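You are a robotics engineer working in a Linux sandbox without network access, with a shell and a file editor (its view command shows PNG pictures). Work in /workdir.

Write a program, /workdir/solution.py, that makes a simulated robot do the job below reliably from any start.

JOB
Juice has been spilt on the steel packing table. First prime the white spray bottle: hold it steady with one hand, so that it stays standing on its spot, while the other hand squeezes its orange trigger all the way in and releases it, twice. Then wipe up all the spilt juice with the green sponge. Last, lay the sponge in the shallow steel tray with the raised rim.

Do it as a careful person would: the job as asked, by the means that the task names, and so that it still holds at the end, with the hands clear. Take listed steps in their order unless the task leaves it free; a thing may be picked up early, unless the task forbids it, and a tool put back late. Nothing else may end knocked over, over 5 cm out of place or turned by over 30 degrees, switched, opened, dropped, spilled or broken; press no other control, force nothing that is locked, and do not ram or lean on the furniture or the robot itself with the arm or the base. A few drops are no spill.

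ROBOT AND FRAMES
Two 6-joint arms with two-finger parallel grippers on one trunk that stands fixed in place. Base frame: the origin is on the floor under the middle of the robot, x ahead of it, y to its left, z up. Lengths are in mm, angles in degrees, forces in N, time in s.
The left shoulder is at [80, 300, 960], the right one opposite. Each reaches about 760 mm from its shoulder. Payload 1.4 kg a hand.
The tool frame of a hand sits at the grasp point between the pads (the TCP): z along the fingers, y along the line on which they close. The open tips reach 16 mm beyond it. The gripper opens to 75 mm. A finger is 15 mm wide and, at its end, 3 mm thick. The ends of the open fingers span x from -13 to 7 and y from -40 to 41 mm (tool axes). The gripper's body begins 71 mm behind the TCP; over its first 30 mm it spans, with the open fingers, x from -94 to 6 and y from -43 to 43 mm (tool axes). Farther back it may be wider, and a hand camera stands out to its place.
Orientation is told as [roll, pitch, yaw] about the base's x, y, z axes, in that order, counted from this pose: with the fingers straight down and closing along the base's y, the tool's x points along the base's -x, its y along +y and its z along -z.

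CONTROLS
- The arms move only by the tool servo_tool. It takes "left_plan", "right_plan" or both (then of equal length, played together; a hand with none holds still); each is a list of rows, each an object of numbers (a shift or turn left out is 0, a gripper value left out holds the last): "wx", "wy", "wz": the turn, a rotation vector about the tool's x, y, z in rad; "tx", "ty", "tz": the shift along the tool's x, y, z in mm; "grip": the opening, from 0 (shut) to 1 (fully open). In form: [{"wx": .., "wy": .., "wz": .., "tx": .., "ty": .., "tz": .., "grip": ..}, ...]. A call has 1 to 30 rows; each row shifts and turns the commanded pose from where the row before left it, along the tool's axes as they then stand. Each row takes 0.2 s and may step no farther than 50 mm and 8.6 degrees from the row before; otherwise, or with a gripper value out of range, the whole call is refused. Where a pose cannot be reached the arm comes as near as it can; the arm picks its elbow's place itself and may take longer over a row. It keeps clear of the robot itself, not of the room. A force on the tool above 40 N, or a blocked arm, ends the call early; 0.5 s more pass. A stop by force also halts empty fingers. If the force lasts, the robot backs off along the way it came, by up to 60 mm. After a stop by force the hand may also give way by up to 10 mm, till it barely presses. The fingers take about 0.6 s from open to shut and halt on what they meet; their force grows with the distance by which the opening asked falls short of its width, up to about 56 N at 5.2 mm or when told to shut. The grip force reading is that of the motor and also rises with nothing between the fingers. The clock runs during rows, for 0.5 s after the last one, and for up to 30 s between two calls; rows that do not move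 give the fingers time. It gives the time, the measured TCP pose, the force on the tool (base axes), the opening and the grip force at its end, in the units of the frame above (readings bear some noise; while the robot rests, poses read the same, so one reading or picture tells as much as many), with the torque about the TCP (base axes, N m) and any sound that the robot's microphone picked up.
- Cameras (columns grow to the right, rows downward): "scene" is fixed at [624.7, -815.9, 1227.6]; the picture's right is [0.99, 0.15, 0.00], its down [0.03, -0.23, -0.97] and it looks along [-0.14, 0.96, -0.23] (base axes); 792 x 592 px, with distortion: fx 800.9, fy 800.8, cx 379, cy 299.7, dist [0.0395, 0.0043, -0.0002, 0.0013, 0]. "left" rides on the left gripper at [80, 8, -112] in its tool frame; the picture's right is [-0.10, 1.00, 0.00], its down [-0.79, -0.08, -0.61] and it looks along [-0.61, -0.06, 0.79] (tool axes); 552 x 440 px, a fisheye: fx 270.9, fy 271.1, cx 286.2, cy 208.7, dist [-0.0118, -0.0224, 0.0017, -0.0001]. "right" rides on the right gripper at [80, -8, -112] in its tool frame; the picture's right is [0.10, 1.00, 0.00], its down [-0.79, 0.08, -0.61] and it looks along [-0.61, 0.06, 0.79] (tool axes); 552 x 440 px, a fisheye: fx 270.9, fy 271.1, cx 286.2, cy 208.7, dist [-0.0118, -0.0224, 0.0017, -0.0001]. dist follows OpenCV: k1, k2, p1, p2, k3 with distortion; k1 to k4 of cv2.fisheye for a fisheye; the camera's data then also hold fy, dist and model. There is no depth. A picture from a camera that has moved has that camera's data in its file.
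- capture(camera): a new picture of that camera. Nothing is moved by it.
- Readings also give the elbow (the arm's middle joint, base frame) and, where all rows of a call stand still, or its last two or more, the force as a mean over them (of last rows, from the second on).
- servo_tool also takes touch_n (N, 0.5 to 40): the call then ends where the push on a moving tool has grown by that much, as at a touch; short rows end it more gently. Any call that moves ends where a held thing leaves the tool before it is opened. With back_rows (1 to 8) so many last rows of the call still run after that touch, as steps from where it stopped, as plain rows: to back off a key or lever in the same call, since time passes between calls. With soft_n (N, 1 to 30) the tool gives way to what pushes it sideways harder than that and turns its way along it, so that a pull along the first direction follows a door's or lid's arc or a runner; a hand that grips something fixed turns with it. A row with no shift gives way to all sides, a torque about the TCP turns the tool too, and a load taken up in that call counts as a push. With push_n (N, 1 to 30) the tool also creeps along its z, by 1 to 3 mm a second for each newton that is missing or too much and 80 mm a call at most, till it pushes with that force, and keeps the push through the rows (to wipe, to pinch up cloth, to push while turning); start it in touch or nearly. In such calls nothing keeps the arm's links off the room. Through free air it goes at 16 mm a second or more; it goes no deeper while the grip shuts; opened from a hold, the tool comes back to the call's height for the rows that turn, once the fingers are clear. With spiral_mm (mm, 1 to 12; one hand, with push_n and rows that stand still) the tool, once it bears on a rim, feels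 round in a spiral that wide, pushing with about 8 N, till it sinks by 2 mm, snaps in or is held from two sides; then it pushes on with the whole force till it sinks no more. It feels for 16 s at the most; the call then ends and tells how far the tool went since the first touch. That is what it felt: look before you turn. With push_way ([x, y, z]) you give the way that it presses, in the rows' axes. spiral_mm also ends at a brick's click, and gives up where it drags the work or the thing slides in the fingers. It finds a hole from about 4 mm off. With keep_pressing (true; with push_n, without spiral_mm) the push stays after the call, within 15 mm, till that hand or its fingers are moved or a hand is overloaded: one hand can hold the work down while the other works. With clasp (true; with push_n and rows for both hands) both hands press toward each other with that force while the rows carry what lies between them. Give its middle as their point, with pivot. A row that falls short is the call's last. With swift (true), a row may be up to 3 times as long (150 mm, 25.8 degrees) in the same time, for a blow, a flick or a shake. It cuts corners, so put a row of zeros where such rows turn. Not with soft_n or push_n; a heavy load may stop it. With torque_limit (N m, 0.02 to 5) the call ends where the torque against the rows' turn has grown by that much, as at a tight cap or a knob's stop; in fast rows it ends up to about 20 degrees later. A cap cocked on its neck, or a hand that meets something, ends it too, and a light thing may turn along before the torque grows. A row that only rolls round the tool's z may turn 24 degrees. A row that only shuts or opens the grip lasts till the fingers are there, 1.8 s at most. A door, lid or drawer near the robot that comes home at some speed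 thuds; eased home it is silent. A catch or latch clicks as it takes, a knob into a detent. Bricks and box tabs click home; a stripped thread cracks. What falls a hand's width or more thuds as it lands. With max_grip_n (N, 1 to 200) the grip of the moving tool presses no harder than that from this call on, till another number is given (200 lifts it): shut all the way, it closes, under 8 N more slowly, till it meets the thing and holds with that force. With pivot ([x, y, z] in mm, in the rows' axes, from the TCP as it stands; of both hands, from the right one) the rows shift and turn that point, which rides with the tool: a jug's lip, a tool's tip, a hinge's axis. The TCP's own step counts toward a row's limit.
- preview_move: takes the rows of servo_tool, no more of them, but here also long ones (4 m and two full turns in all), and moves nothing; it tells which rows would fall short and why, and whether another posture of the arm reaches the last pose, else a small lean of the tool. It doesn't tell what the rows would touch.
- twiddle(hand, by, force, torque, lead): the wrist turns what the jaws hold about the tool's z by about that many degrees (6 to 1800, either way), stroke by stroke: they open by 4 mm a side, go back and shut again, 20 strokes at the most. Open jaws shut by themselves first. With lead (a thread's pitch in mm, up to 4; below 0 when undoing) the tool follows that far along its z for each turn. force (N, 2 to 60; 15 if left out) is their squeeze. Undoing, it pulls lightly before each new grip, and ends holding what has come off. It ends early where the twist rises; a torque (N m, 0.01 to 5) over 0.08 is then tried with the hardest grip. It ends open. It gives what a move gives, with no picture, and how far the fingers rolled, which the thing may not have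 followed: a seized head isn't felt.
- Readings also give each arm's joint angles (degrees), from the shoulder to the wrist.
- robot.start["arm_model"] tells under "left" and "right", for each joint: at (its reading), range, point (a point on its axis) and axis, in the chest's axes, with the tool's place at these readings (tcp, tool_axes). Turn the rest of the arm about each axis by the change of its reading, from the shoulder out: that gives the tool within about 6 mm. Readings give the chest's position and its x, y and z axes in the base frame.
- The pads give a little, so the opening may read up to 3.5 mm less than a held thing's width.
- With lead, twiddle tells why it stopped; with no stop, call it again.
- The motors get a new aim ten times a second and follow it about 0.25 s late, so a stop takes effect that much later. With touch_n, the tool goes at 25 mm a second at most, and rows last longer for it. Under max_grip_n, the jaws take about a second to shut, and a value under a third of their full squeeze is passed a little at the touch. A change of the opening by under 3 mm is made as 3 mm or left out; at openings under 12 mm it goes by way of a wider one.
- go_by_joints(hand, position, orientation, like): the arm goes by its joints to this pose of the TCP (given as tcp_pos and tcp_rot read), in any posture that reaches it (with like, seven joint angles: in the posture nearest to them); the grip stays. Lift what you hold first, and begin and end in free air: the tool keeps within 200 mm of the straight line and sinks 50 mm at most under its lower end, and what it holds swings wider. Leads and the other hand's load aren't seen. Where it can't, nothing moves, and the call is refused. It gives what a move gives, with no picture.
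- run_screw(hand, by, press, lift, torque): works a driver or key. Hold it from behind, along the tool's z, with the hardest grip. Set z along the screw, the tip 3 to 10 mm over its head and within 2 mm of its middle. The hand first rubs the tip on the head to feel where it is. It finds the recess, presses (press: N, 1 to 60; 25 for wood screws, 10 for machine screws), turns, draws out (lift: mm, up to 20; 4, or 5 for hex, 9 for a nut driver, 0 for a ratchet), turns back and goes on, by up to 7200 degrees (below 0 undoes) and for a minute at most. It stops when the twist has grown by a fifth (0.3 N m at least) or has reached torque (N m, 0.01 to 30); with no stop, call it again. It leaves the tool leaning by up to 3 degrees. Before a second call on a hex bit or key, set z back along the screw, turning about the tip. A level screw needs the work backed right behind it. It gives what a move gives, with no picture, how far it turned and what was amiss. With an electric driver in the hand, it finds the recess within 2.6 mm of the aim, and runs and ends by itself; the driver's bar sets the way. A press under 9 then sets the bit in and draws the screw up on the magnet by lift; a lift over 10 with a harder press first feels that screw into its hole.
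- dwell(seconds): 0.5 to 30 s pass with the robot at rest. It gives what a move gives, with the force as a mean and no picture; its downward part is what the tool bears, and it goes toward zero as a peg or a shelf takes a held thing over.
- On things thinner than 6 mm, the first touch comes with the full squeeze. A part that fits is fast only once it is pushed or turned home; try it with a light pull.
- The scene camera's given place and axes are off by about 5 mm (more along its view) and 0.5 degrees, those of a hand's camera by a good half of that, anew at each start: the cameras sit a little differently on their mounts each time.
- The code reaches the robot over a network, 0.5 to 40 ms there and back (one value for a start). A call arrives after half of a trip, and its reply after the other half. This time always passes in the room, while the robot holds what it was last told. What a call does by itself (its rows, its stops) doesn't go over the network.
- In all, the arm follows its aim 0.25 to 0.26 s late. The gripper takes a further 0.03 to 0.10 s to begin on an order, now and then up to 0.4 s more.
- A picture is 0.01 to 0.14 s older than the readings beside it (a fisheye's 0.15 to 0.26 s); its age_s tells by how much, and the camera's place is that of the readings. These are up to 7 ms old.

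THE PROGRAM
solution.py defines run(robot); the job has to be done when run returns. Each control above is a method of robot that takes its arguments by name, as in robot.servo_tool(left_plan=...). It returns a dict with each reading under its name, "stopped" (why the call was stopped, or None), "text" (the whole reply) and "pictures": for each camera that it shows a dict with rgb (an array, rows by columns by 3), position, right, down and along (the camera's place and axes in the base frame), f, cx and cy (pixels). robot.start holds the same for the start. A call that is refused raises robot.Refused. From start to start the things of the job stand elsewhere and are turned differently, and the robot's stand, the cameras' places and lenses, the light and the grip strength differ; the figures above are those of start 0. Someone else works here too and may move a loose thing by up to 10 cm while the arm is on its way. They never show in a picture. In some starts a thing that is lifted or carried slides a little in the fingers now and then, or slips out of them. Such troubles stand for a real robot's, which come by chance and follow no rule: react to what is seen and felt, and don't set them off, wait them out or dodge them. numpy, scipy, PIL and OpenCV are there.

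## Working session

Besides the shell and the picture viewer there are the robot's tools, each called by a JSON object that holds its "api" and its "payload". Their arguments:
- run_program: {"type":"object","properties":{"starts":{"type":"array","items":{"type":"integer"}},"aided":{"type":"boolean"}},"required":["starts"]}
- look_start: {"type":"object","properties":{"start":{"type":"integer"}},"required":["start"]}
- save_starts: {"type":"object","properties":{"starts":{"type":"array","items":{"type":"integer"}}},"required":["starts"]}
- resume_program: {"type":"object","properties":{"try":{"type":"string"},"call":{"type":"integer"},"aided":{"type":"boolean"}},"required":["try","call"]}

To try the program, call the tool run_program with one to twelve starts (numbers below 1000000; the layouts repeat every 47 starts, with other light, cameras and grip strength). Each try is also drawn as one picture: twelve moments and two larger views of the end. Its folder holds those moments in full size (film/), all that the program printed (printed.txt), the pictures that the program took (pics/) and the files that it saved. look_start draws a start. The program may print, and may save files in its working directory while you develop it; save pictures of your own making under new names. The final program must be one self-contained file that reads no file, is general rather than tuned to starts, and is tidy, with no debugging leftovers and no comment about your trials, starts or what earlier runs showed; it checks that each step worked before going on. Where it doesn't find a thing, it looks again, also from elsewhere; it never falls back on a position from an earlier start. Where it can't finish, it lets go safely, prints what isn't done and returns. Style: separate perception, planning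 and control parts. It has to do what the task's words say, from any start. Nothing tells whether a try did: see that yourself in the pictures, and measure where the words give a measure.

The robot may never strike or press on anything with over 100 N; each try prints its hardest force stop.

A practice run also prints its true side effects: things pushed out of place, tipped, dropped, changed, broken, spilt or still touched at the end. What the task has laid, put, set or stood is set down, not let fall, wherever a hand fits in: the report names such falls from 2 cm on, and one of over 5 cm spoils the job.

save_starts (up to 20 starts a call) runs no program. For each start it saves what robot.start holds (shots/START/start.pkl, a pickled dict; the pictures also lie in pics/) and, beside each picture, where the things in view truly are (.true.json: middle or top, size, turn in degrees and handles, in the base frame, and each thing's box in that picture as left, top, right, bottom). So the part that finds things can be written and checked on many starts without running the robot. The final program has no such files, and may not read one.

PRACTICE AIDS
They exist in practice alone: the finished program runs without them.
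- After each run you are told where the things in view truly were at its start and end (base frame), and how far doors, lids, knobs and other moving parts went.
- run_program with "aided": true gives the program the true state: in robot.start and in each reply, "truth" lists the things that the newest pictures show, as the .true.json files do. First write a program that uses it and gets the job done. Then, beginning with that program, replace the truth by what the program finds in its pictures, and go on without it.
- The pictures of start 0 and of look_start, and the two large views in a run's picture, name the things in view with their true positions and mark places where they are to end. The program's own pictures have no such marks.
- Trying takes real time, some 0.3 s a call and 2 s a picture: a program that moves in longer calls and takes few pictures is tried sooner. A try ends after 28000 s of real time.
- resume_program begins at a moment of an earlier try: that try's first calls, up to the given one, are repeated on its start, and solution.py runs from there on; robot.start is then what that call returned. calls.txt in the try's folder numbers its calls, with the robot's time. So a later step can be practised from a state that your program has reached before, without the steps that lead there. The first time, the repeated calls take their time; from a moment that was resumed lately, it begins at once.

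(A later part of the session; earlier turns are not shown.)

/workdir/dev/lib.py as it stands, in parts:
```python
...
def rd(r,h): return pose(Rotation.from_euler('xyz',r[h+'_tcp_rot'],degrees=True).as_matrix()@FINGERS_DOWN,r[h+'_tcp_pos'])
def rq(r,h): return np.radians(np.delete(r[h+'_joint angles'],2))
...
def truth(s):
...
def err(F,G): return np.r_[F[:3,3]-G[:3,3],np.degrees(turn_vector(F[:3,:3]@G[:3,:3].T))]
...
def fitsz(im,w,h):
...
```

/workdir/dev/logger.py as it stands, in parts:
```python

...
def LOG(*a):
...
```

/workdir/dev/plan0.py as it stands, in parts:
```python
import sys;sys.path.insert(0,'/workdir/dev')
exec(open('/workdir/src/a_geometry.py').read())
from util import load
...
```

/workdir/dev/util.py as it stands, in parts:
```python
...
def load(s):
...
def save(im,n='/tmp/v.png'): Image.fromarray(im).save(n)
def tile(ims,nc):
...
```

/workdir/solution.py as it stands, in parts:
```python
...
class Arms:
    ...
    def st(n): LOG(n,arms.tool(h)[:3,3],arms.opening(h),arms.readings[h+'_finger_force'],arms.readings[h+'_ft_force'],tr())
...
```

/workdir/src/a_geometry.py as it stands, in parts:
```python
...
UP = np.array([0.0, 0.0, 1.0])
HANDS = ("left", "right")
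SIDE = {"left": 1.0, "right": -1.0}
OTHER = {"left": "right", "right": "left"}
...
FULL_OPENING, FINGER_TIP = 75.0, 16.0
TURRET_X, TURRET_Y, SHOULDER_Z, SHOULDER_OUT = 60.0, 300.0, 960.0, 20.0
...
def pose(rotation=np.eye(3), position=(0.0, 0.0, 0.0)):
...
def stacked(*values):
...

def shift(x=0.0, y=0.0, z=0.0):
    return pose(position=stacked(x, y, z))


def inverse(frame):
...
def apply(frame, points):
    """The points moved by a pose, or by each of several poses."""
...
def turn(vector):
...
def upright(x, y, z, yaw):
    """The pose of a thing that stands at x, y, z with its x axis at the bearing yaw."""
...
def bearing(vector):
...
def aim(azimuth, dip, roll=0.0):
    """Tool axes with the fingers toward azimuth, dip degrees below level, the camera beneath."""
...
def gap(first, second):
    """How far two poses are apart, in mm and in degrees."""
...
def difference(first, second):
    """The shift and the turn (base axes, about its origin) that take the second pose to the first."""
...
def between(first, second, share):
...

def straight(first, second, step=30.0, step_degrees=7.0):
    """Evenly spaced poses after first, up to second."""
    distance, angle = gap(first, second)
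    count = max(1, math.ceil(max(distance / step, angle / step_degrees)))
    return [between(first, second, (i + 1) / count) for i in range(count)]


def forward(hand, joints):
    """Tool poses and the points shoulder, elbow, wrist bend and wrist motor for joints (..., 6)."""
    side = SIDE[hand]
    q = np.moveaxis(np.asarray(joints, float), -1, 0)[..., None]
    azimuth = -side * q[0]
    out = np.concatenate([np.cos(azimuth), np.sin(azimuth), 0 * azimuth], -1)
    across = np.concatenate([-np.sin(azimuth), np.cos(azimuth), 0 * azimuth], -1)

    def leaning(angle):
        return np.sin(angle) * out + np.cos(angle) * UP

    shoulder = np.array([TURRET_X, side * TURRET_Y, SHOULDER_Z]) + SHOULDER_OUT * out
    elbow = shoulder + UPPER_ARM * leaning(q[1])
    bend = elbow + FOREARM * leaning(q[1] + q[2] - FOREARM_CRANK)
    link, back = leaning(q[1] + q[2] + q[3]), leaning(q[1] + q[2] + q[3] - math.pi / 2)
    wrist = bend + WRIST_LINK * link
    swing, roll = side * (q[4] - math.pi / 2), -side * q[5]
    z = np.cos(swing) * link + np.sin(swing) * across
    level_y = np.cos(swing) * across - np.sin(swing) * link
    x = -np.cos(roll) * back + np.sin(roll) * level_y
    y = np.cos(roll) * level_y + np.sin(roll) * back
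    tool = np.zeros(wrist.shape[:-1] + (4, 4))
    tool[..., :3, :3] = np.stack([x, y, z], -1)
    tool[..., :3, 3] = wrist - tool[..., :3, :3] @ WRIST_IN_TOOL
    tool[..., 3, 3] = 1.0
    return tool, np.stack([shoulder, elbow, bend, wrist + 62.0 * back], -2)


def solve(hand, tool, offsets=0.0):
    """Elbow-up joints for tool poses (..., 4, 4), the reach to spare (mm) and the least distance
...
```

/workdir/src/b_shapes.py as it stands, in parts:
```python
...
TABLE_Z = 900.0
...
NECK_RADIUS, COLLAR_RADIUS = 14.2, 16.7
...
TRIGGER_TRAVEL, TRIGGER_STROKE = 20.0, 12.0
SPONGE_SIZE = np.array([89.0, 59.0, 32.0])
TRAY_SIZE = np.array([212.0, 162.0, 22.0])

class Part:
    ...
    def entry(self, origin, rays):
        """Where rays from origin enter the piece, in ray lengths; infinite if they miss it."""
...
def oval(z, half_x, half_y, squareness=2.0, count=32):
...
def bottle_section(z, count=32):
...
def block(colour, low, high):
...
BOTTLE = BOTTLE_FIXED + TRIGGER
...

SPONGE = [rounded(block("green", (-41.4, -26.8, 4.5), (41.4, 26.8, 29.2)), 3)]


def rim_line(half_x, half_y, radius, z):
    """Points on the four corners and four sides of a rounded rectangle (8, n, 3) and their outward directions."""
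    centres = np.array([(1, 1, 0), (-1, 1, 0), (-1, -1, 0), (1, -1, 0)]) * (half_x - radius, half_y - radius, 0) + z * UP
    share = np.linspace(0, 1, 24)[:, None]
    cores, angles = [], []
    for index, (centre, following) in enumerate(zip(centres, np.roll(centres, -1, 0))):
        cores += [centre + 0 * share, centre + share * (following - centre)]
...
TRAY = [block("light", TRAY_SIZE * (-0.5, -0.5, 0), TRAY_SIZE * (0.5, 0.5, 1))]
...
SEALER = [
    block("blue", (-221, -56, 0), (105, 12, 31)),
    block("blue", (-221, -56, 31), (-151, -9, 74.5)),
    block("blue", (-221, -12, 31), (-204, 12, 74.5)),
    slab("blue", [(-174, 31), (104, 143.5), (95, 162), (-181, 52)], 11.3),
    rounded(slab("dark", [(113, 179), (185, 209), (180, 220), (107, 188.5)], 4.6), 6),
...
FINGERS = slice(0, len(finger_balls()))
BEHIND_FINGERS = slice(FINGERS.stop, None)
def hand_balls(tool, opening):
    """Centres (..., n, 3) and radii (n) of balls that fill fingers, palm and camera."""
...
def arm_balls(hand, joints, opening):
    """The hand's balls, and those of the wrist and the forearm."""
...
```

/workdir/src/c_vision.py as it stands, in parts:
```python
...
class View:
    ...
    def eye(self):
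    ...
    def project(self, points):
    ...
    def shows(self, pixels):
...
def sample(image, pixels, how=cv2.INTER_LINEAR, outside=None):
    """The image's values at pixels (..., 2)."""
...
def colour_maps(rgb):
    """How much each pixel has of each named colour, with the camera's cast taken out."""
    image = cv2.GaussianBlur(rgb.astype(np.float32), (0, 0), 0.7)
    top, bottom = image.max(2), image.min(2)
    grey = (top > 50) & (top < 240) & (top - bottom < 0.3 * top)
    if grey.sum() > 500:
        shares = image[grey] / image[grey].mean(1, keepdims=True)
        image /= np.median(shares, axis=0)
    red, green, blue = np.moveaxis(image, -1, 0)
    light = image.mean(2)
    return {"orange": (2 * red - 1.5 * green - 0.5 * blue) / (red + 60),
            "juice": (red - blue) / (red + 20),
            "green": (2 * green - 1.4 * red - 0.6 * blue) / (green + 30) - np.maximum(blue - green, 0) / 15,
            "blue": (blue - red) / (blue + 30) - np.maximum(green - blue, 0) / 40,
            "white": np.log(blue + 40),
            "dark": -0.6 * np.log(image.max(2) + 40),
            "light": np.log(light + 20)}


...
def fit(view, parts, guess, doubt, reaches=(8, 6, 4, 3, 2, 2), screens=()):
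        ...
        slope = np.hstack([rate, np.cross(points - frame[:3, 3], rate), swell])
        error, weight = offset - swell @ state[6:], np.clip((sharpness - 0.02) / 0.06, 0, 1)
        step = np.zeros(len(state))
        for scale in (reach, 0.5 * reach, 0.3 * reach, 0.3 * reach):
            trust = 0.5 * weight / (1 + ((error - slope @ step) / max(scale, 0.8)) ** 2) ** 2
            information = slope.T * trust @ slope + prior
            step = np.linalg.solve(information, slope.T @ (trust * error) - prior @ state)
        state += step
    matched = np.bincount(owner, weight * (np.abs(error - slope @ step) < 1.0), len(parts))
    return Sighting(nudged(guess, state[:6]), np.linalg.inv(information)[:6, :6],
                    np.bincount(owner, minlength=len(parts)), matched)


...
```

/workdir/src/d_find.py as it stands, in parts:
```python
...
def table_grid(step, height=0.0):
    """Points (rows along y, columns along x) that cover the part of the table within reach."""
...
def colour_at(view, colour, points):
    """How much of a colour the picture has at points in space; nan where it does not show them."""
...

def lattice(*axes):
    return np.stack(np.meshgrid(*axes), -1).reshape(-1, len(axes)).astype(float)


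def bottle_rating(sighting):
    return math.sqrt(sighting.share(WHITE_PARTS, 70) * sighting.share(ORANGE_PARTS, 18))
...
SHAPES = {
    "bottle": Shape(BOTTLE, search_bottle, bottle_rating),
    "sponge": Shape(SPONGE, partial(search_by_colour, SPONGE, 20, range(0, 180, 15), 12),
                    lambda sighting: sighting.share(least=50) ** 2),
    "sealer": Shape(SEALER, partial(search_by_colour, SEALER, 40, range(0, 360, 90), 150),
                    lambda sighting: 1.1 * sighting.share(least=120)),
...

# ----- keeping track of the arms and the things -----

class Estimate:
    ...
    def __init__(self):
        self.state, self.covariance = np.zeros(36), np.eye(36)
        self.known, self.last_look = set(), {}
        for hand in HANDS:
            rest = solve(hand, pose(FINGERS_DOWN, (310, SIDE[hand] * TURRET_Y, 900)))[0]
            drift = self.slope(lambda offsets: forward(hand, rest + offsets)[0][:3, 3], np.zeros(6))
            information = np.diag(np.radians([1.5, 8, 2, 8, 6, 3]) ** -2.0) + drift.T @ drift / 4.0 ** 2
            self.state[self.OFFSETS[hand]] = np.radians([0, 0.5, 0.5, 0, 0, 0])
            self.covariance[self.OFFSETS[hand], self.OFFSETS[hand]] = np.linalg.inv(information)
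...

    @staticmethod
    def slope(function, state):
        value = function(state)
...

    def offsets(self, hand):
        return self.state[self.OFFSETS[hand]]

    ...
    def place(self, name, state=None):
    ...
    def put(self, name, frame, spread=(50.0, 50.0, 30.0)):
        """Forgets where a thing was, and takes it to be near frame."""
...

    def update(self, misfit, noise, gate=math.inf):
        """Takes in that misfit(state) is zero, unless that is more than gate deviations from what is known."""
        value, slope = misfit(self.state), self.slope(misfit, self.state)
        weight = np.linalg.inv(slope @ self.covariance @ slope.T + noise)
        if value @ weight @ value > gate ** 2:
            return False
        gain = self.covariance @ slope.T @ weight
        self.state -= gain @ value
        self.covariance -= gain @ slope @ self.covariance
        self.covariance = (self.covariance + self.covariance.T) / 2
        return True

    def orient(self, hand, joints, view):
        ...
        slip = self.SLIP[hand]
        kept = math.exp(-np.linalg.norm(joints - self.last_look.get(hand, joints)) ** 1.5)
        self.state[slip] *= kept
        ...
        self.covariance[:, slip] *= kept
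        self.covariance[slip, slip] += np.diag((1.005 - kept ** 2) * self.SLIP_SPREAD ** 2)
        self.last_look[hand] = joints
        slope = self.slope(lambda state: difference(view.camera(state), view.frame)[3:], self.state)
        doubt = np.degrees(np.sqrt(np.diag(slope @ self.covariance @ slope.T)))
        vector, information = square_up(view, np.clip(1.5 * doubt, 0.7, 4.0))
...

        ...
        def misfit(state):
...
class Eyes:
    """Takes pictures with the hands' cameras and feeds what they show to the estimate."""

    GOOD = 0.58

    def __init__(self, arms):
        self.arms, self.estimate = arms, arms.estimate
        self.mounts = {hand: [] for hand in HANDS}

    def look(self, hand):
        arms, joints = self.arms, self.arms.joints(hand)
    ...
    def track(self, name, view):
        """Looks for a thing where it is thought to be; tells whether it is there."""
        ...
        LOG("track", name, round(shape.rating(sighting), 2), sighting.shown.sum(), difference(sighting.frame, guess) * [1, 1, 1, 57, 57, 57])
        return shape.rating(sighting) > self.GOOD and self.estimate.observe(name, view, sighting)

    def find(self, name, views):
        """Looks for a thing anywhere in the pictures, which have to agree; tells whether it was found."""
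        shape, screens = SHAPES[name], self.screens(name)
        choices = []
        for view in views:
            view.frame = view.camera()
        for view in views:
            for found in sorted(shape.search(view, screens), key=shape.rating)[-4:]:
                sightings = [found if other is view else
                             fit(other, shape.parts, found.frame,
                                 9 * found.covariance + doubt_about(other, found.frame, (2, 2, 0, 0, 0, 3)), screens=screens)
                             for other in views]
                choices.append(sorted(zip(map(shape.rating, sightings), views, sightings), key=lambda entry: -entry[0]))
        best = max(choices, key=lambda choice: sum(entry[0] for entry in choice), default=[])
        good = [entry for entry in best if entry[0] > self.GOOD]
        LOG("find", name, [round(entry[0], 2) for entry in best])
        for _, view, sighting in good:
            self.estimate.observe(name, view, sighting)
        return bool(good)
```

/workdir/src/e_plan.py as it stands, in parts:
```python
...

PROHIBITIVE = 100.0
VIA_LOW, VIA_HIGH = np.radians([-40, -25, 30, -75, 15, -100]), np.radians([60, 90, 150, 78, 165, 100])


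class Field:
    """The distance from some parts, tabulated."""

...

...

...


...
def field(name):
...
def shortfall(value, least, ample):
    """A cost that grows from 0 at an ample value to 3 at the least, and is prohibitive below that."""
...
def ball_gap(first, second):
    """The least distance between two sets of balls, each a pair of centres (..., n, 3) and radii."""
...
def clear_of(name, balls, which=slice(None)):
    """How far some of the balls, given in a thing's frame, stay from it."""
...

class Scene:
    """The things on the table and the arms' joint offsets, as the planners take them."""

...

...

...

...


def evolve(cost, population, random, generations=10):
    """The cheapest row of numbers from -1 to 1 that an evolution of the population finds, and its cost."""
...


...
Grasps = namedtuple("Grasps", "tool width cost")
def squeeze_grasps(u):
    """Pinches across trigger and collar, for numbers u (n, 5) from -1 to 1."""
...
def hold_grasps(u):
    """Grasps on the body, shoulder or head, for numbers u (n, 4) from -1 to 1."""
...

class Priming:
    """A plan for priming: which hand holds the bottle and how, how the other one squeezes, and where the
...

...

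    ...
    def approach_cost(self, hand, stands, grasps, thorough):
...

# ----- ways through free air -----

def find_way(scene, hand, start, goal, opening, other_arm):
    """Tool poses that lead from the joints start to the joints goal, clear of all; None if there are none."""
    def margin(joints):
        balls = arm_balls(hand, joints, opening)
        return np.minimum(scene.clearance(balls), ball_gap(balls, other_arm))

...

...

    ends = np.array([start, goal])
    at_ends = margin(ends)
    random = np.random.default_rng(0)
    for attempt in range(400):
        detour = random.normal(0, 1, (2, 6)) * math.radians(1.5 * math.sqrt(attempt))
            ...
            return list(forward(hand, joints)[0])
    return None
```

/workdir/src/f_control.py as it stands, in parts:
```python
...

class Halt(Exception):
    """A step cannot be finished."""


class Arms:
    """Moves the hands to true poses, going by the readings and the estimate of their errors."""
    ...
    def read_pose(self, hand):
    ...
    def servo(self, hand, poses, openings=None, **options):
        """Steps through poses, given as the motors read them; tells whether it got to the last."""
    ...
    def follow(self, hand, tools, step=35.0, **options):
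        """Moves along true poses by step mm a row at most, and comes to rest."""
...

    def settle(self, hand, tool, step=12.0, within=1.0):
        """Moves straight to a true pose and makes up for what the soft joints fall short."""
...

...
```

View /tmp/v.png

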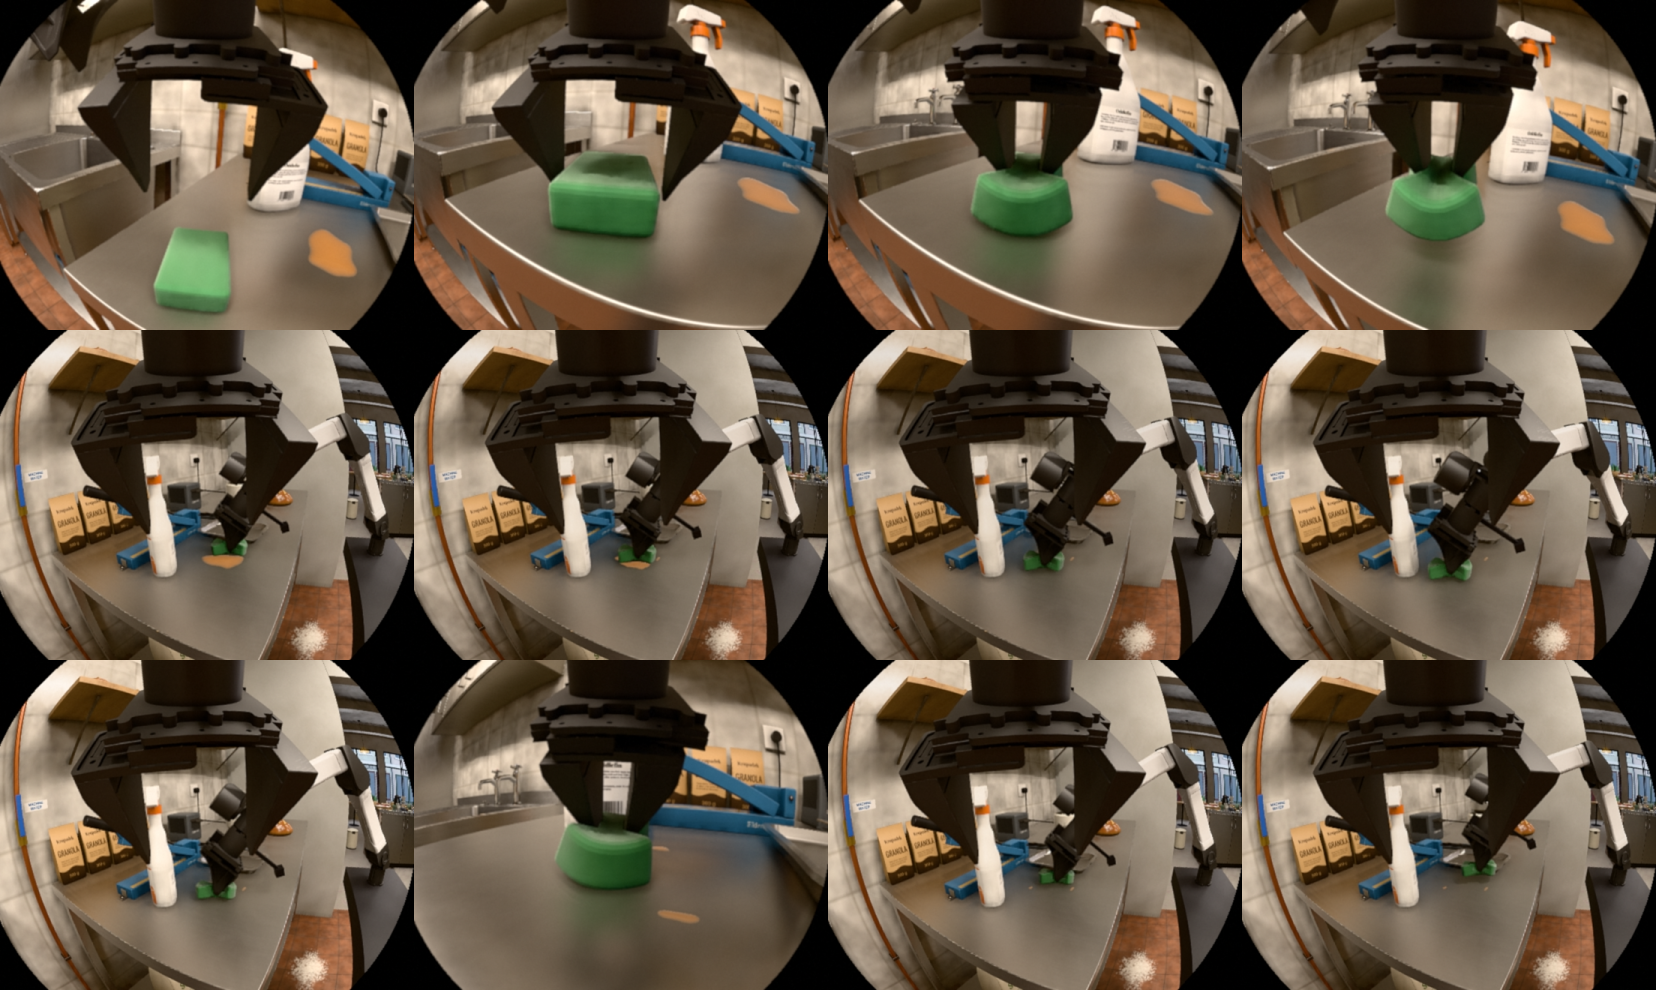

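```bash
cd /workdir/dev; cat > moves.py <<'E'
from lib import *
L=pickle.load(open(sys.argv[1]+'/log.pkl','rb'));last=L[0][2]
for i,(n,k,r) in enumerate(L):
    if n=='servo_tool':
        h=[x for x in k if 'plan' in x][0][:-5];T=rd(last,h);A=T.copy()
        for w in k[h+'_plan']: T=T@pose(turn([w['wx'],w['wy'],w['wz']]),(w['tx'],w['ty'],w['tz']))
        if int(sys.argv[2])<=i<=int(sys.argv[3]): print(i,h[0],len(k[h+'_plan']),'asked',err(T,A),'left',err(T,rd(r,h)),r[h+'_ft_force'],r[h+'_width'],r[h+'_finger_force'])
    if 'time_s' in r:last=r
E
python3 moves.py ../runs/007_start29 28 42; python3 moves.py ../runs/007_start0 24 38
```

```text
28 r 10 asked [240.   52.1 -57.2  14.2 -16.4  -0.1] left [ 0.6 -0.2 -1.1  0.2  0.3 -0.3] [-4.4, -1.0, -0.5] 75.0 0.1
30 r 6 asked [33.6 31.5  3.8  0.5 -0.1 -1.1] left [ 0.4  0.9 -3.9 -0.3  0.5 -0.1] [-9.4, -4.0, -3.1] 75.0 0.1
31 r 3 asked [ 0.4  0.9 -3.9 -0.3  0.5 -0.1] left [-0.1  0.4  1.  -0.  -0.1 -0.1] [-4.8, -2.6, -1.0] 75.0 0.1
32 r 3 asked [-0.1  0.4  1.  -0.  -0.1 -0.1] left [ 0.1 -0.4  0.7 -0.  -0.1 -0.1] [-5.1, -1.7, -2.1] 75.0 0.1
33 r 3 asked [ 0.1 -0.4  0.7 -0.  -0.1 -0.1] left [-0.  -0.9  0.6 -0.  -0.   0.3] [-0.3, -0.8, 0.6] 75.0 0.0
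35 r 6 asked [29.3 25.2 -0.4 -0.1 -0.2  0.2] left [ 0.3  1.4 -4.6 -0.1  0.4  0.2] [-4.4, -2.2, -0.6] 75.0 0.1
36 r 3 asked [ 0.3  1.4 -4.6 -0.1  0.4  0.2] left [-0.6  0.1  0.4  0.1 -0.  -0.1] [-6.0, -1.9, -2.1] 75.0 0.1
38 r 3 asked [-0.7 -0.3 -0.  -0.1 -0.3 -0.1] left [-0.7 -0.3 -0.  -0.1 -0.3 -0.1] [-1.3, -0.7, -0.2] 75.0 0.1
39 r 3 asked [-0.7 -0.3 -0.  -0.1 -0.3 -0.1] left [-0.2 -1.   0.8 -0.2 -0.1  0. ] [2.6, 0.5, 1.8] 75.0 0.1
40 r 3 asked [-0.2 -1.   0.8 -0.2 -0.1  0. ] left [-0.3 -0.6  1.5  0.1 -0.  -0. ] [1.2, 0.5, 1.1] 75.0 0.0
41 r 3 asked [-0.3 -0.6  1.5  0.1 -0.  -0. ] left [ 0.1 -0.1  4.5  0.2 -0.2 -0.1] [3.4, 2.8, 1.2] 75.0 0.0
24 r 13 asked [266.4 195.1 -77.1  21.9 -34.8  -9.2] left [ 5.2 -3.7  0.4  0.5 -0.2 -0.9] [-3.9, -3.3, 0.6] 75.1 0.0
26 r 6 asked [39.2 15.2 14.4  0.7 -0.2 -1.2] left [ 2.7 -0.7 -9.2 -0.7  1.4 -0.3] [-6.7, -4.2, -0.1] 75.1 0.1
27 r 3 asked [ 2.7 -0.7 -9.2 -0.7  1.4 -0.3] left [-0.3 -0.  -0.1  0.  -0.  -0. ] [-4.9, -4.6, -0.7] 75.1 0.0
29 r 6 asked [34.6 15.2 12.1  0.2 -0.2 -0.2] left [-0.6  1.4 -1.8 -0.1  0.1  0.6] [-7.6, -6.3, -0.3] 75.1 0.0
30 r 3 asked [-0.6  1.4 -1.8 -0.1  0.1  0.6] left [-0.9  0.2  0.6 -0.2 -0.3  0.2] [-1.8, -0.6, 0.0] 75.1 0.0
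31 r 3 asked [-0.9  0.2  0.6 -0.2 -0.3  0.2] left [-0.9 -0.1  1.9  0.1 -0.4 -0. ] [3.0, 2.3, 0.9] 75.1 0.0
32 r 3 asked [-0.9 -0.1  1.9  0.1 -0.4 -0. ] left [-0.4 -0.6  4.3  0.1 -0.4 -0. ] [3.0, 1.6, 1.0] 75.1 0.0
34 r 3 asked [-0.7  0.1  4.6 -0.1 -0.3  0.2] left [-0.6 -0.1  4.5  0.2 -0.1  0. ] [2.3, 1.9, -0.2] 75.1 0.0
35 r 3 asked [-0.6 -0.1  4.5  0.2 -0.1  0. ] left [-1.1 -0.4  5.6  0.6 -0.6  0.1] [-4.5, -1.9, -2.1] 75.1 0.2
36 r 3 asked [-1.1 -0.4  5.6  0.6 -0.6  0.1] left [-0.8 -0.1  2.7  0.1 -0.  -0.1] [4.4, 2.9, -1.1] 75.1 0.0
37 r 3 asked [-0.8 -0.1  2.7  0.1 -0.  -0.1] left [-0.4 -0.6  2.4  0.1 -0.  -0.2] [6.7, 4.9, -1.0] 75.1 0.0
```

```bash
cd /workdir/dev; cat > lag.py <<'E'
from lib import *
np.set_printoptions(precision=2)
L=pickle.load(open(sys.argv[1]+'/log.pkl','rb'));last=L[0][2];C={h:rd(last,h) for h in HANDS}
for i,(n,k,r) in enumerate(L):
    if n=='servo_tool':
        h=[x for x in k if 'plan' in x][0][:-5]
        for w in k[h+'_plan']: C[h]=C[h]@pose(turn([w['wx'],w['wy'],w['wz']]),(w['tx'],w['ty'],w['tz']))
        if r['stopped'] or i>int(sys.argv[3]): break
        if h==sys.argv[2]: print(i,'moved',np.degrees(rq(r,h)-rq(last,h)).round(1),'cmd-q',np.degrees(solve(h,C[h])[0]-solve(h,rd(r,h))[0]),'spare',solve(h,C[h])[1].round())
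    if 'time_s' in r:last=r
E
python3 lag.py ../runs/007_start29 right 42;python3 lag.py ../runs/007_start0 right 38
```

```text
2 moved [ -0.3  -9.6 -20.7  24.8  -0.3   0.1] cmd-q [ 0.05 -0.09 -1.1   0.58  0.02  0.25] spare 129.0
5 moved [ 21.1   1.  -25.   -3.3   5.9   9.6] cmd-q [ 0.29  0.38 -0.18 -0.51  0.38  0.17] spare 66.0
9 moved [ 10.3 -23.4  35.1 -44.5 -14.3 -12.8] cmd-q [ 0.16 -0.38  0.63 -0.7   0.04 -0.26] spare 166.0
28 moved [-11.5  43.6  -9.4 -56.2 -12.6   2.7] cmd-q [ 0.14  0.14 -0.12 -0.36  0.16  0.14] spare 134.0
30 moved [  2.4   8.6 -13.1   3.5   3.5   0.6] cmd-q [ 0.23  0.45 -0.37  0.2   0.34  0.08] spare 96.0
31 moved [ 0.   0.4 -0.1  0.3  0.   0. ] cmd-q [ 0.31  0.4  -0.45  0.26  0.49  0.03] spare 96.0
32 moved [0.1 0.  0.  0.1 0.1 0. ] cmd-q [ 0.29  0.33 -0.45  0.26  0.55 -0.03] spare 96.0
33 moved [0.2 0.  0.  0.  0.6 0. ] cmd-q [ 0.09  0.28 -0.54  0.42  0.02 -0.08] spare 96.0
35 moved [  1.2   8.4 -13.8   4.9   1.2  -0.2] cmd-q [ 0.15  0.73 -0.59  0.42 -0.09  0.02] spare 63.0
36 moved [ 0.1  0.6 -0.3  0.1 -0.2  0. ] cmd-q [ 0.21  0.55 -0.27  0.16  0.1   0.14] spare 63.0
38 moved [0.  0.  0.1 0.  0.1 0. ] cmd-q [ 0.27  0.29  0.3  -0.32  0.26 -0.05] spare 64.0
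39 moved [ 0.1 -0.1  0.4 -0.6  0.   0. ] cmd-q [ 0.2   0.12  0.37 -0.18  0.2  -0.24] spare 65.0
40 moved [ 0.   0.   0.   0.2  0.  -0.3] cmd-q [ 0.15 -0.06  0.41 -0.13  0.15 -0.13] spare 66.0
41 moved [-0.1  0.   0.6 -0.4  0.   0. ] cmd-q [ 0.16 -0.21 -0.09  0.22  0.26 -0.02] spare 66.0
2 moved [  0.   -9.1 -21.8  25.7  -0.1   0.3] cmd-q [-0.22 -0.22 -0.27 -0.01 -0.32 -0.22] spare 128.0
5 moved [ 21.    0.7 -23.5  -4.2   5.1   9.1] cmd-q [ 0.14 -0.22  0.54 -0.89  0.38  0.33] spare 69.0
9 moved [ 11.3 -26.2  37.2 -47.4 -12.5 -14.1] cmd-q [ 0.28 -0.5   0.56 -0.41 -0.19 -0.4 ] spare 174.0
24 moved [  5.9  71.7 -26.1 -86.6  13.5  -2.1] cmd-q [-0.01  0.51 -0.73 -0.61  0.29 -0.18] spare 93.0
26 moved [ -0.7   8.3 -18.8   8.4   0.3   0.1] cmd-q [-0.17  0.84 -0.93  0.86  0.52  0.05] spare 50.0
27 moved [-0.2  0.3  0.   1.4  0.2  0.2] cmd-q [-0.14  0.78 -0.79  0.75  0.59  0.07] spare 50.0
29 moved [ -0.8  12.3 -26.4  13.7  -0.1   0. ] cmd-q [-0.19  1.17 -1.22  0.94  0.01  0.29] spare 12.0
30 moved [ 0.   0.3 -0.3  0.2 -0.3  0.4] cmd-q [-0.19  0.83 -0.56  0.48 -0.31  0.1 ] spare 12.0
31 moved [-0.1  0.   0.2  0.  -0.3  0. ] cmd-q [-0.14  0.55 -0.07 -0.1  -0.28 -0.06] spare 12.0
32 moved [ 0.1  0.   0.4 -0.4  0.   0. ] cmd-q [-0.16  0.3  -0.18 -0.11 -0.31 -0.19] spare 13.0
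34 moved [-0.1  0.   0.   0.  -0.2 -0.4] cmd-q [-0.15  0.02 -0.52  0.32 -0.3  -0.04] spare 13.0
35 moved [ 0.  -0.1 -0.2  0.8  0.   0. ] cmd-q [-0.14 -0.29 -0.43 -0.27 -0.32  0.09] spare 12.0
36 moved [ 0.   0.1  0.  -0.7 -0.2  0.2] cmd-q [-0.08 -0.65 -0.29 -0.1  -0.18  0.08] spare 12.0
37 moved [ 0.1 -0.1  0.   0.   0.   0. ] cmd-q [-0.05 -0.98 -0.16  0.04  0.02  0.05] spare 13.0
```

```bash
cd /workdir/dev; cat > t8.py <<'E'
from lib import *
ims=[]
for s,i,v,G in pickle.load(open('/tmp/views.pkl','rb')):
    if i<2:
        g=table_grid(2.);S=G['sealer'][:3,3]+[-185,-42,0];d=np.linalg.norm(g-S,axis=2);o=[]
        for c in('juice','orange','light'):
            j=colour_at(v,c,g);o+=[c,np.nanpercentile(j[d<25],[5,95]).round(2).tolist(),np.nanpercentile(j[(d>65)&(d<95)],[5,50,99]).round(2).tolist()]
        print(s,i,*[[round(x,2) for x in a] if type(a)==list else a for a in o])
        j=np.nan_to_num(colour_at(v,'juice',g));ims.append(cv2.applyColorMap(np.uint8(np.clip(j+.2,0,1)*255),cv2.COLORMAP_JET)[::-1,:,::-1])
save(tile([fitsz(i,270,400) for i in ims],6))
E
python3 t8.py
```

```text
1 0 juice [0.5, 0.54] [-0.15, 0.01, 0.16] orange [0.5, 0.55] [-0.12, 0.01, 0.11] light [4.91, 4.94] [4.31, 4.67, 4.73]
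1 1 juice [0.45, 0.49] [-0.12, -0.01, 0.15] orange [0.45, 0.49] [-0.08, -0.0, 0.11] light [4.84, 4.87] [4.36, 4.71, 4.77]
12 0 juice [0.51, 0.55] [-0.11, 0.09, 0.38] orange [0.5, 0.54] [-0.09, 0.07, 0.23] light [4.89, 4.92] [4.06, 4.63, 4.71]
12 1 juice [0.46, 0.51] [-0.08, 0.04, 0.18] orange [0.46, 0.51] [-0.06, 0.03, 0.14] light [4.91, 4.96] [4.45, 4.72, 4.86]
26 0 juice [0.46, 0.5] [-0.1, 0.02, 0.24] orange [0.47, 0.5] [-0.08, 0.02, 0.16] light [4.97, 4.99] [4.44, 4.77, 4.81]
26 1 juice [0.42, 0.48] [-0.02, 0.05, 0.16] orange [0.44, 0.5] [-0.01, 0.06, 0.13] light [5.09, 5.15] [4.63, 4.98, 5.19]
29 0 juice [0.48, 0.53] [-0.12, 0.06, 0.21] orange [0.48, 0.53] [-0.1, 0.05, 0.15] light [4.92, 4.97] [4.38, 4.72, 4.85]
29 1 juice [0.4, 0.46] [-0.06, 0.0, 0.17] orange [0.41, 0.48] [-0.04, 0.01, 0.13] light [5.09, 5.17] [4.56, 5.02, 5.19]
3 0 juice [0.5, 0.54] [-0.1, 0.08, 0.25] orange [0.5, 0.54] [-0.08, 0.07, 0.18] light [4.91, 4.95] [4.36, 4.65, 4.74]
3 1 juice [0.45, 0.52] [-0.03, 0.04, 0.18] orange [0.45, 0.51] [-0.02, 0.04, 0.14] light [4.88, 4.94] [4.46, 4.76, 4.84]
4 0 juice [0.48, 0.52] [-0.12, 0.06, 0.23] orange [0.49, 0.52] [-0.1, 0.05, 0.14] light [4.97, 5.02] [4.38, 4.7, 4.84]
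4 1 juice [0.43, 0.47] [-0.09, -0.02, 0.16] orange [0.44, 0.47] [-0.07, -0.01, 0.1] light [4.95, 4.99] [4.59, 4.83, 5.15]
```

View /tmp/v.png

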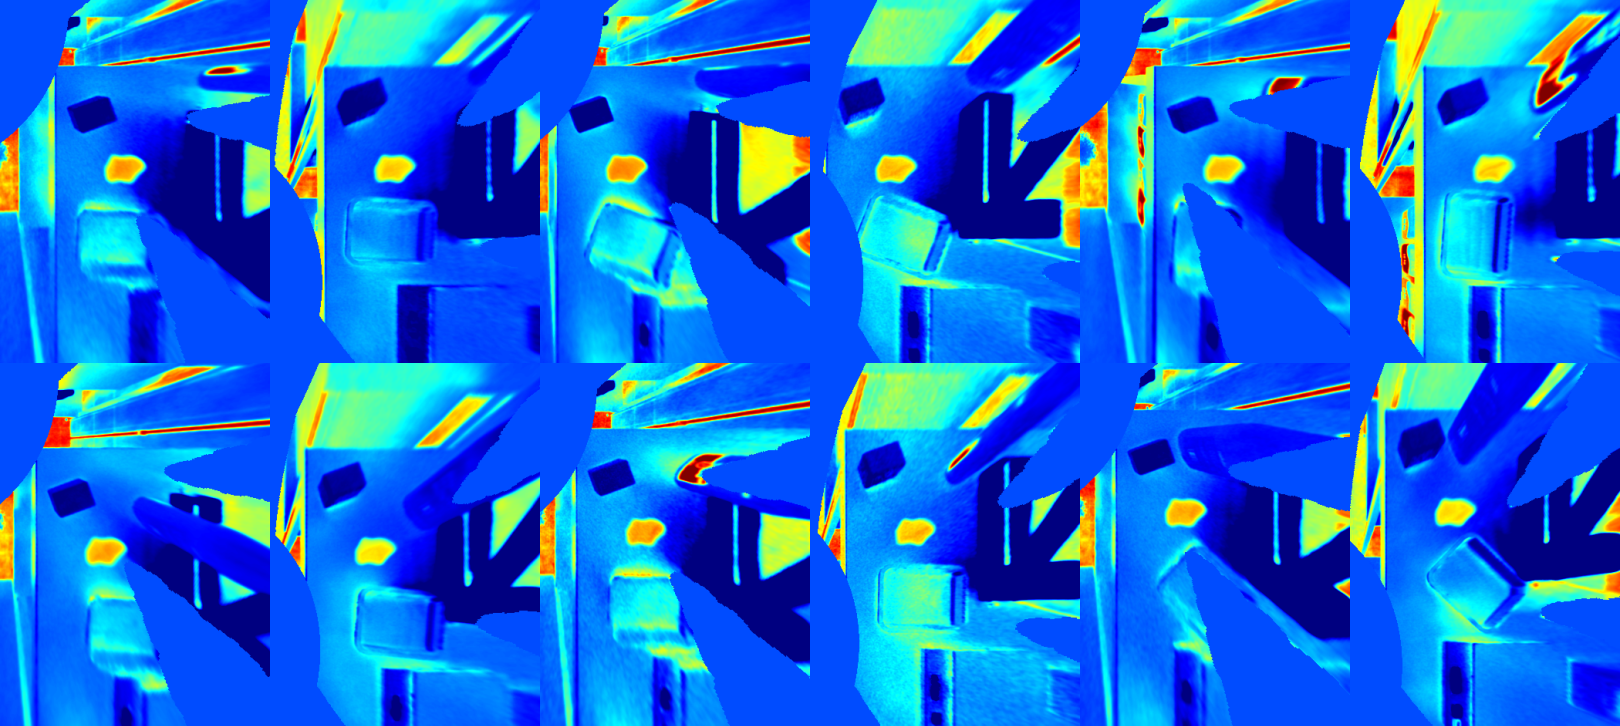

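```bash
cd /workdir; python3 - <<'E'
s=open('/workdir/src/e_plan.py').read()
a=s.index('class Scene:');b=s.index('def evolve(')
s=s[:a]+'''Load = namedtuple("Load", "name hand grasp opening")


class Scene:
    """The things on the table, the spill and the arms' joint offsets, as the planners take them."""

    def __init__(self, places, offsets, spill):
        self.places, self.offsets, self.spill = places, offsets, spill

    def without(self, name):
        return Scene({key: frame for key, frame in self.places.items() if key != name}, self.offsets, self.spill)

    def reach(self, hand, tools):
        """Joints for the poses, and a cost of their nearness to the arm's limits."""
        joints, spare, room = solve(hand, tools, self.offsets[hand])
        return joints, shortfall(spare, 3, 20) + shortfall(room, 2, 12)

    def clearance(self, balls, above_table=slice(None)):
        """How far sets of balls stay from the things, and some of them from the table."""
        centres, radii = balls
        distance = np.full(centres.shape[:-1], Field.MARGIN)
        distance[..., above_table] = centres[..., above_table, 2] - TABLE_Z
        for name, frame in self.places.items():
            distance = np.minimum(distance, field(name)(frame, centres))
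        return (distance - radii).min(-1)

    def arm_cost(self, hand, tools, opening):
        joints, cost = self.reach(hand, tools)
        return cost + shortfall(self.clearance(arm_balls(hand, joints, opening), BEHIND_FINGERS), 8, 25)

    def thing_cost(self, name, frames):
        return shortfall(self.without(name).clearance((apply(frames, SKIN[name]), 0), slice(0)), 5, 18)

    def load_cost(self, load, frames):
        """The cost of holding a load at each of the frames."""
        return (self.without(load.name).arm_cost(load.hand, frames @ load.grasp, load.opening)
                + self.thing_cost(load.name, frames))

    def from_spill(self, frames):
        return cdist(frames[:, :2, 3], self.spill[::5, :2]).min(1, initial=math.inf)


'''+s[b:]
a=s.index('class Priming:');b=s.index('# ----- ways through free air')
s=s[:a]+'''def approach_cost(scene, hand, bottle, grasps, thorough):
    """The cost of bringing the open hand to grasps on a bottle that stands so."""
    if not thorough:
        return grasps.cost + scene.reach(hand, bottle @ grasps.tool)[1]
    arm = [scene.without("bottle").arm_cost(hand, bottle @ grasps.tool @ shift(z=-back), FULL_OPENING)
           for back in (0, 30, STANDOFF)]
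    sweep = [hand_balls(grasps.tool @ shift(z=-back), FULL_OPENING) for back in (0, 10, 25)]
    return (grasps.cost + np.max(arm, 0) + shortfall(clear_of("bottle", sweep[0], BEHIND_FINGERS), 7, 16)
            + shortfall(np.min([clear_of("bottle", balls, FINGERS) for balls in sweep], 0), 3, 7))


def hold_cost(scene, hand, u, thorough=True):
    grasps = hold_grasps(u)
    cost = approach_cost(scene, hand, scene.places["bottle"], grasps, thorough)
    if thorough:
        cost += shortfall(clear_of("trigger", hand_balls(grasps.tool, grasps.width), FINGERS), 4, 8)
    return cost


def squeeze_cost(scene, hand, bottle, u, thorough=True, holder_balls=None):
    grasps = squeeze_grasps(u)
    cost = approach_cost(scene, hand, bottle, grasps, thorough)
    if thorough:
        squeezed = hand_balls(shift(x=-TRIGGER_STROKE / 2) @ grasps.tool, grasps.width - TRIGGER_STROKE)
        cost += shortfall(clear_of("head", squeezed, FINGERS), 3, 7)
    if holder_balls is not None:
        postures = [solve(hand, bottle @ grasps.tool @ shift(z=-back))[0] for back in (0, 25, 60)]
        gaps = [ball_gap(holder_balls, arm_balls(hand, joints, FULL_OPENING)) for joints in postures]
        cost += 1.5 * shortfall(np.min(gaps, 0), 9, 25)
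    return cost


def promising(cost, width, random):
    """Many rows of numbers from -1 to 1, drawn from among the cheaper ones."""
    numbers = random.uniform(-1, 1, (30000, width))
    for thorough, count in ((False, 1500), (True, 150)):
        numbers = numbers[np.argsort(cost(numbers, thorough) + random.uniform(0, 15, len(numbers)))[:count]]
    return numbers[(150 * random.random(1200) ** 2).astype(int)]


def one(grasps, numbers):
    return Grasps(*(values[0] for values in grasps(numbers[None])))


Priming = namedtuple("Priming", "cost holder hold squeeze stand")


def plan_roles(scene, holder, leeway, random):
    """The best hold for one hand and squeeze for the other, with the bottle within leeway (mm, degrees)."""
    spot, squeezer = scene.places["bottle"], OTHER[holder]

    def stands(u):
        nearer = -leeway[0] * (u[:, :2] + 1) / 2
        return shift(nearer[:, 0], nearer[:, 1] * np.sign(spot[1, 3])) @ spot @ upright(0, 0, 0, leeway[1] * u[:, 2])

    def stand_cost(u, thorough=True, holder_balls=None):
        frames = stands(u[:, 5:])
        cost = squeeze_cost(scene, squeezer, frames, u[:, :5], thorough, holder_balls)
        cost += np.linalg.norm((frames - spot)[:, :3] * (40, 0, 0, 1), axis=(1, 2)) / (3 + leeway[0] / 20)
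        if thorough and leeway[0]:
            cost += scene.thing_cost("bottle", frames) + shortfall(scene.from_spill(frames), 45, 75)
        return cost

    def whole_cost(u):
        holds = hold_grasps(u[:, :4])
        tools = stands(u[:, 9:]) @ holds.tool
        balls = arm_balls(holder, solve(holder, tools)[0], holds.width)
        cost = hold_cost(scene, holder, u[:, :4]) + stand_cost(u[:, 4:], True, balls)
        return cost + (scene.without("bottle").arm_cost(holder, tools, holds.width) if leeway[0] else 0)

    guesses = np.hstack([promising(partial(hold_cost, scene, holder), 4, random), promising(stand_cost, 8, random)])
    best, cost = evolve(whole_cost, guesses, random)
    return Priming(cost, holder, one(hold_grasps, best[:4]), best[4:9], inverse(spot) @ stands(best[None, 9:])[0])


def plan_priming(scene, random):
    """How to prime the bottle where it stands or, only if the two hands cannot both get at it there,
    turned or brought nearer by as little as will do. The stand is given in the bottle's frame."""
    for leeway in LEEWAYS:
        plan = min((plan_roles(scene, holder, leeway, random) for holder in HANDS), key=lambda plan: plan.cost)
        if plan.cost < PROHIBITIVE:
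            return plan
    raise Setback("no way was found for both hands to get at the bottle")


def revise_squeeze(scene, hand, numbers, holder_balls, random):
    """The planned squeeze, suited to where the bottle and the holding hand have turned out to be."""
    def cost(u):
        return (squeeze_cost(scene, hand, scene.places["bottle"], u, True, holder_balls)
                + 2 * np.abs(u - numbers).sum(1))

    best, least = evolve(cost, np.tile(numbers, (30, 1)), random, 6)
    if least >= PROHIBITIVE:
        raise Setback("the second hand cannot get at the trigger")
    return one(squeeze_grasps, best)


def plan_hold(scene, goal, random):
    """A hand and a hold for taking the bottle to goal."""
    def cost(hand, u, thorough=True):
        holds = hold_grasps(u)
        return hold_cost(scene, hand, u, thorough) + approach_cost(scene, hand, goal, holds, thorough)

    choices = [(*evolve(partial(cost, hand), promising(partial(cost, hand), 4, random), random), hand) for hand in HANDS]
    best, least, hand = min(choices, key=lambda choice: choice[1])
    if least >= PROHIBITIVE:
        raise Setback("no hand can take the bottle back")
    return hand, one(hold_grasps, best)


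# ----- the sponge -----

def put_cost(scene, load, frames):
    """The cost of lowering a load to each of the frames and letting go, or of taking it from there."""
    opened = load._replace(opening=FULL_OPENING)
    return np.max([scene.load_cost(opened, shift(z=height) @ frames) for height in (0, 35, 70)], 0)


def headings(hand, point):
    """Yaws of the sponge that a hand may manage at a point."""
    return bearing(point[:2] - (TURRET_X, SIDE[hand] * TURRET_Y)) + np.arange(-60, 61, 12)


def plan_strokes(wet, scene, load):
    """Poses of the sponge that take it sideways over the wet points, lane by lane, and their cost."""
    choices = []
    for yaw, aside in lattice(headings(load.hand, wet.mean(0)), (-20, 0, 20)):
        frame = upright(*wet.mean(0), yaw)
        along, across, _ = apply(inverse(frame), wet).T
        borders = np.linspace(along.min() - 8, along.max() + 8, math.ceil((np.ptp(along) + 16) / LANE_WIDTH) + 1)
        stops = np.linspace(across.min() - 14, across.max() + 14, 11)
        path, costs, missed = [], [0], np.ones(len(wet), bool)
        for index, lane in enumerate((borders[1:] + borders[:-1]) / 2 + aside):
            frames = frame @ shift(lane, stops)
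            cost = scene.load_cost(load, frames)
            runs = ndimage.label(cost < PROHIBITIVE)[0]
            if runs.any():
                run = runs == np.bincount(runs)[1:].argmax() + 1
                path += list(frames[run][::(-1) ** index])
                costs += list(cost[run])
                missed &= (np.abs(along - lane) > 32) | (np.abs(across[:, None] - stops[run]).min(1) > 15)
        choices.append((np.mean(costs) + abs(aside) / 10 + 40 * missed.mean() + PROHIBITIVE * missed.all(), path))
    return min(choices, key=lambda choice: choice[0])


def plan_laying(scene, load):
    """The pose for the sponge in the tray, and its cost."""
    tray = scene.places["tray"]
    x, y, yaw = lattice(np.arange(-30, 31, 10), np.arange(-20, 21, 10), headings(load.hand, tray[:3, 3])).T
    frames = tray @ upright(x, y, TRAY_FLOOR, yaw - bearing(tray[:3, 0]))
    cost = put_cost(scene, load, frames) + (x ** 2 + y ** 2) / 15 ** 2
    return cost.min(), frames[cost.argmin()]


def sponge_grasp(end, dip, back):
    """A grasp across the sponge, with the fingertips well above the table."""
    axes = aim(0, dip)
    return upright(0, 0, 0, end) @ pose(axes, (-back, 0, 8 - (axes @ (5, 0, FINGER_TIP))[2]))


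def plan_rest(scene, load, table):
    """A pose for the sponge on the table's known part (a hull), off the spill and handy for the tray."""
    middle = scene.spill.mean(0)
    x, y, yaw = lattice(*[middle[axis] + np.arange(-160, 161, 20) for axis in (0, 1)], headings(load.hand, middle)).T
    frames = upright(x, y, TABLE_Z, yaw)
    inside = -(stacked(x, y, 1) @ table.equations.T).max(1)
    cost = shortfall(inside, 20, 40) + shortfall(scene.from_spill(frames), 65, 80) + scene.from_spill(frames) / 30
    nearer = "left" if scene.places["tray"][1, 3] > 0 else "right"
    cost += np.minimum(scene.reach(nearer, frames @ sponge_grasp(0, 46, 4))[1], 20)
    frames, cost = frames[cost < PROHIBITIVE], cost[cost < PROHIBITIVE]
    cost += put_cost(scene, load, frames)
    if cost.min(initial=PROHIBITIVE) >= PROHIBITIVE:
        raise Setback("there is no room to put the sponge aside")
    return frames[cost.argmin()]


def plan_sponge_grasp(scene, use):
    """The hand and grasp that serve best for taking the sponge and for a use (a planner)."""
    choices = []
    for hand in HANDS:
        for end, dip, back in lattice((0, 180), (41, 45, 50, 57, 65), (3, 13, 23)):
            load = Load("sponge", hand, sponge_grasp(end, dip, back), SPONGE_GRIP)
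            cost = put_cost(scene, load, scene.places["sponge"]) + (back / 12) ** 2 + ((dip - 60) / 15) ** 2
            if cost < PROHIBITIVE:
                choices.append((cost + use(scene, load)[0], load))
    cost, load = min(choices, key=lambda choice: choice[0], default=(PROHIBITIVE, None))
    if cost >= PROHIBITIVE:
        raise Setback("no hand can take the sponge to where it is needed")
    return load


'''+s[b:]
s=s.replace('''    return None
''','''    raise Setback(f"the {hand} hand has no clear way")


def find_carry(scene, load, start, goal, random):
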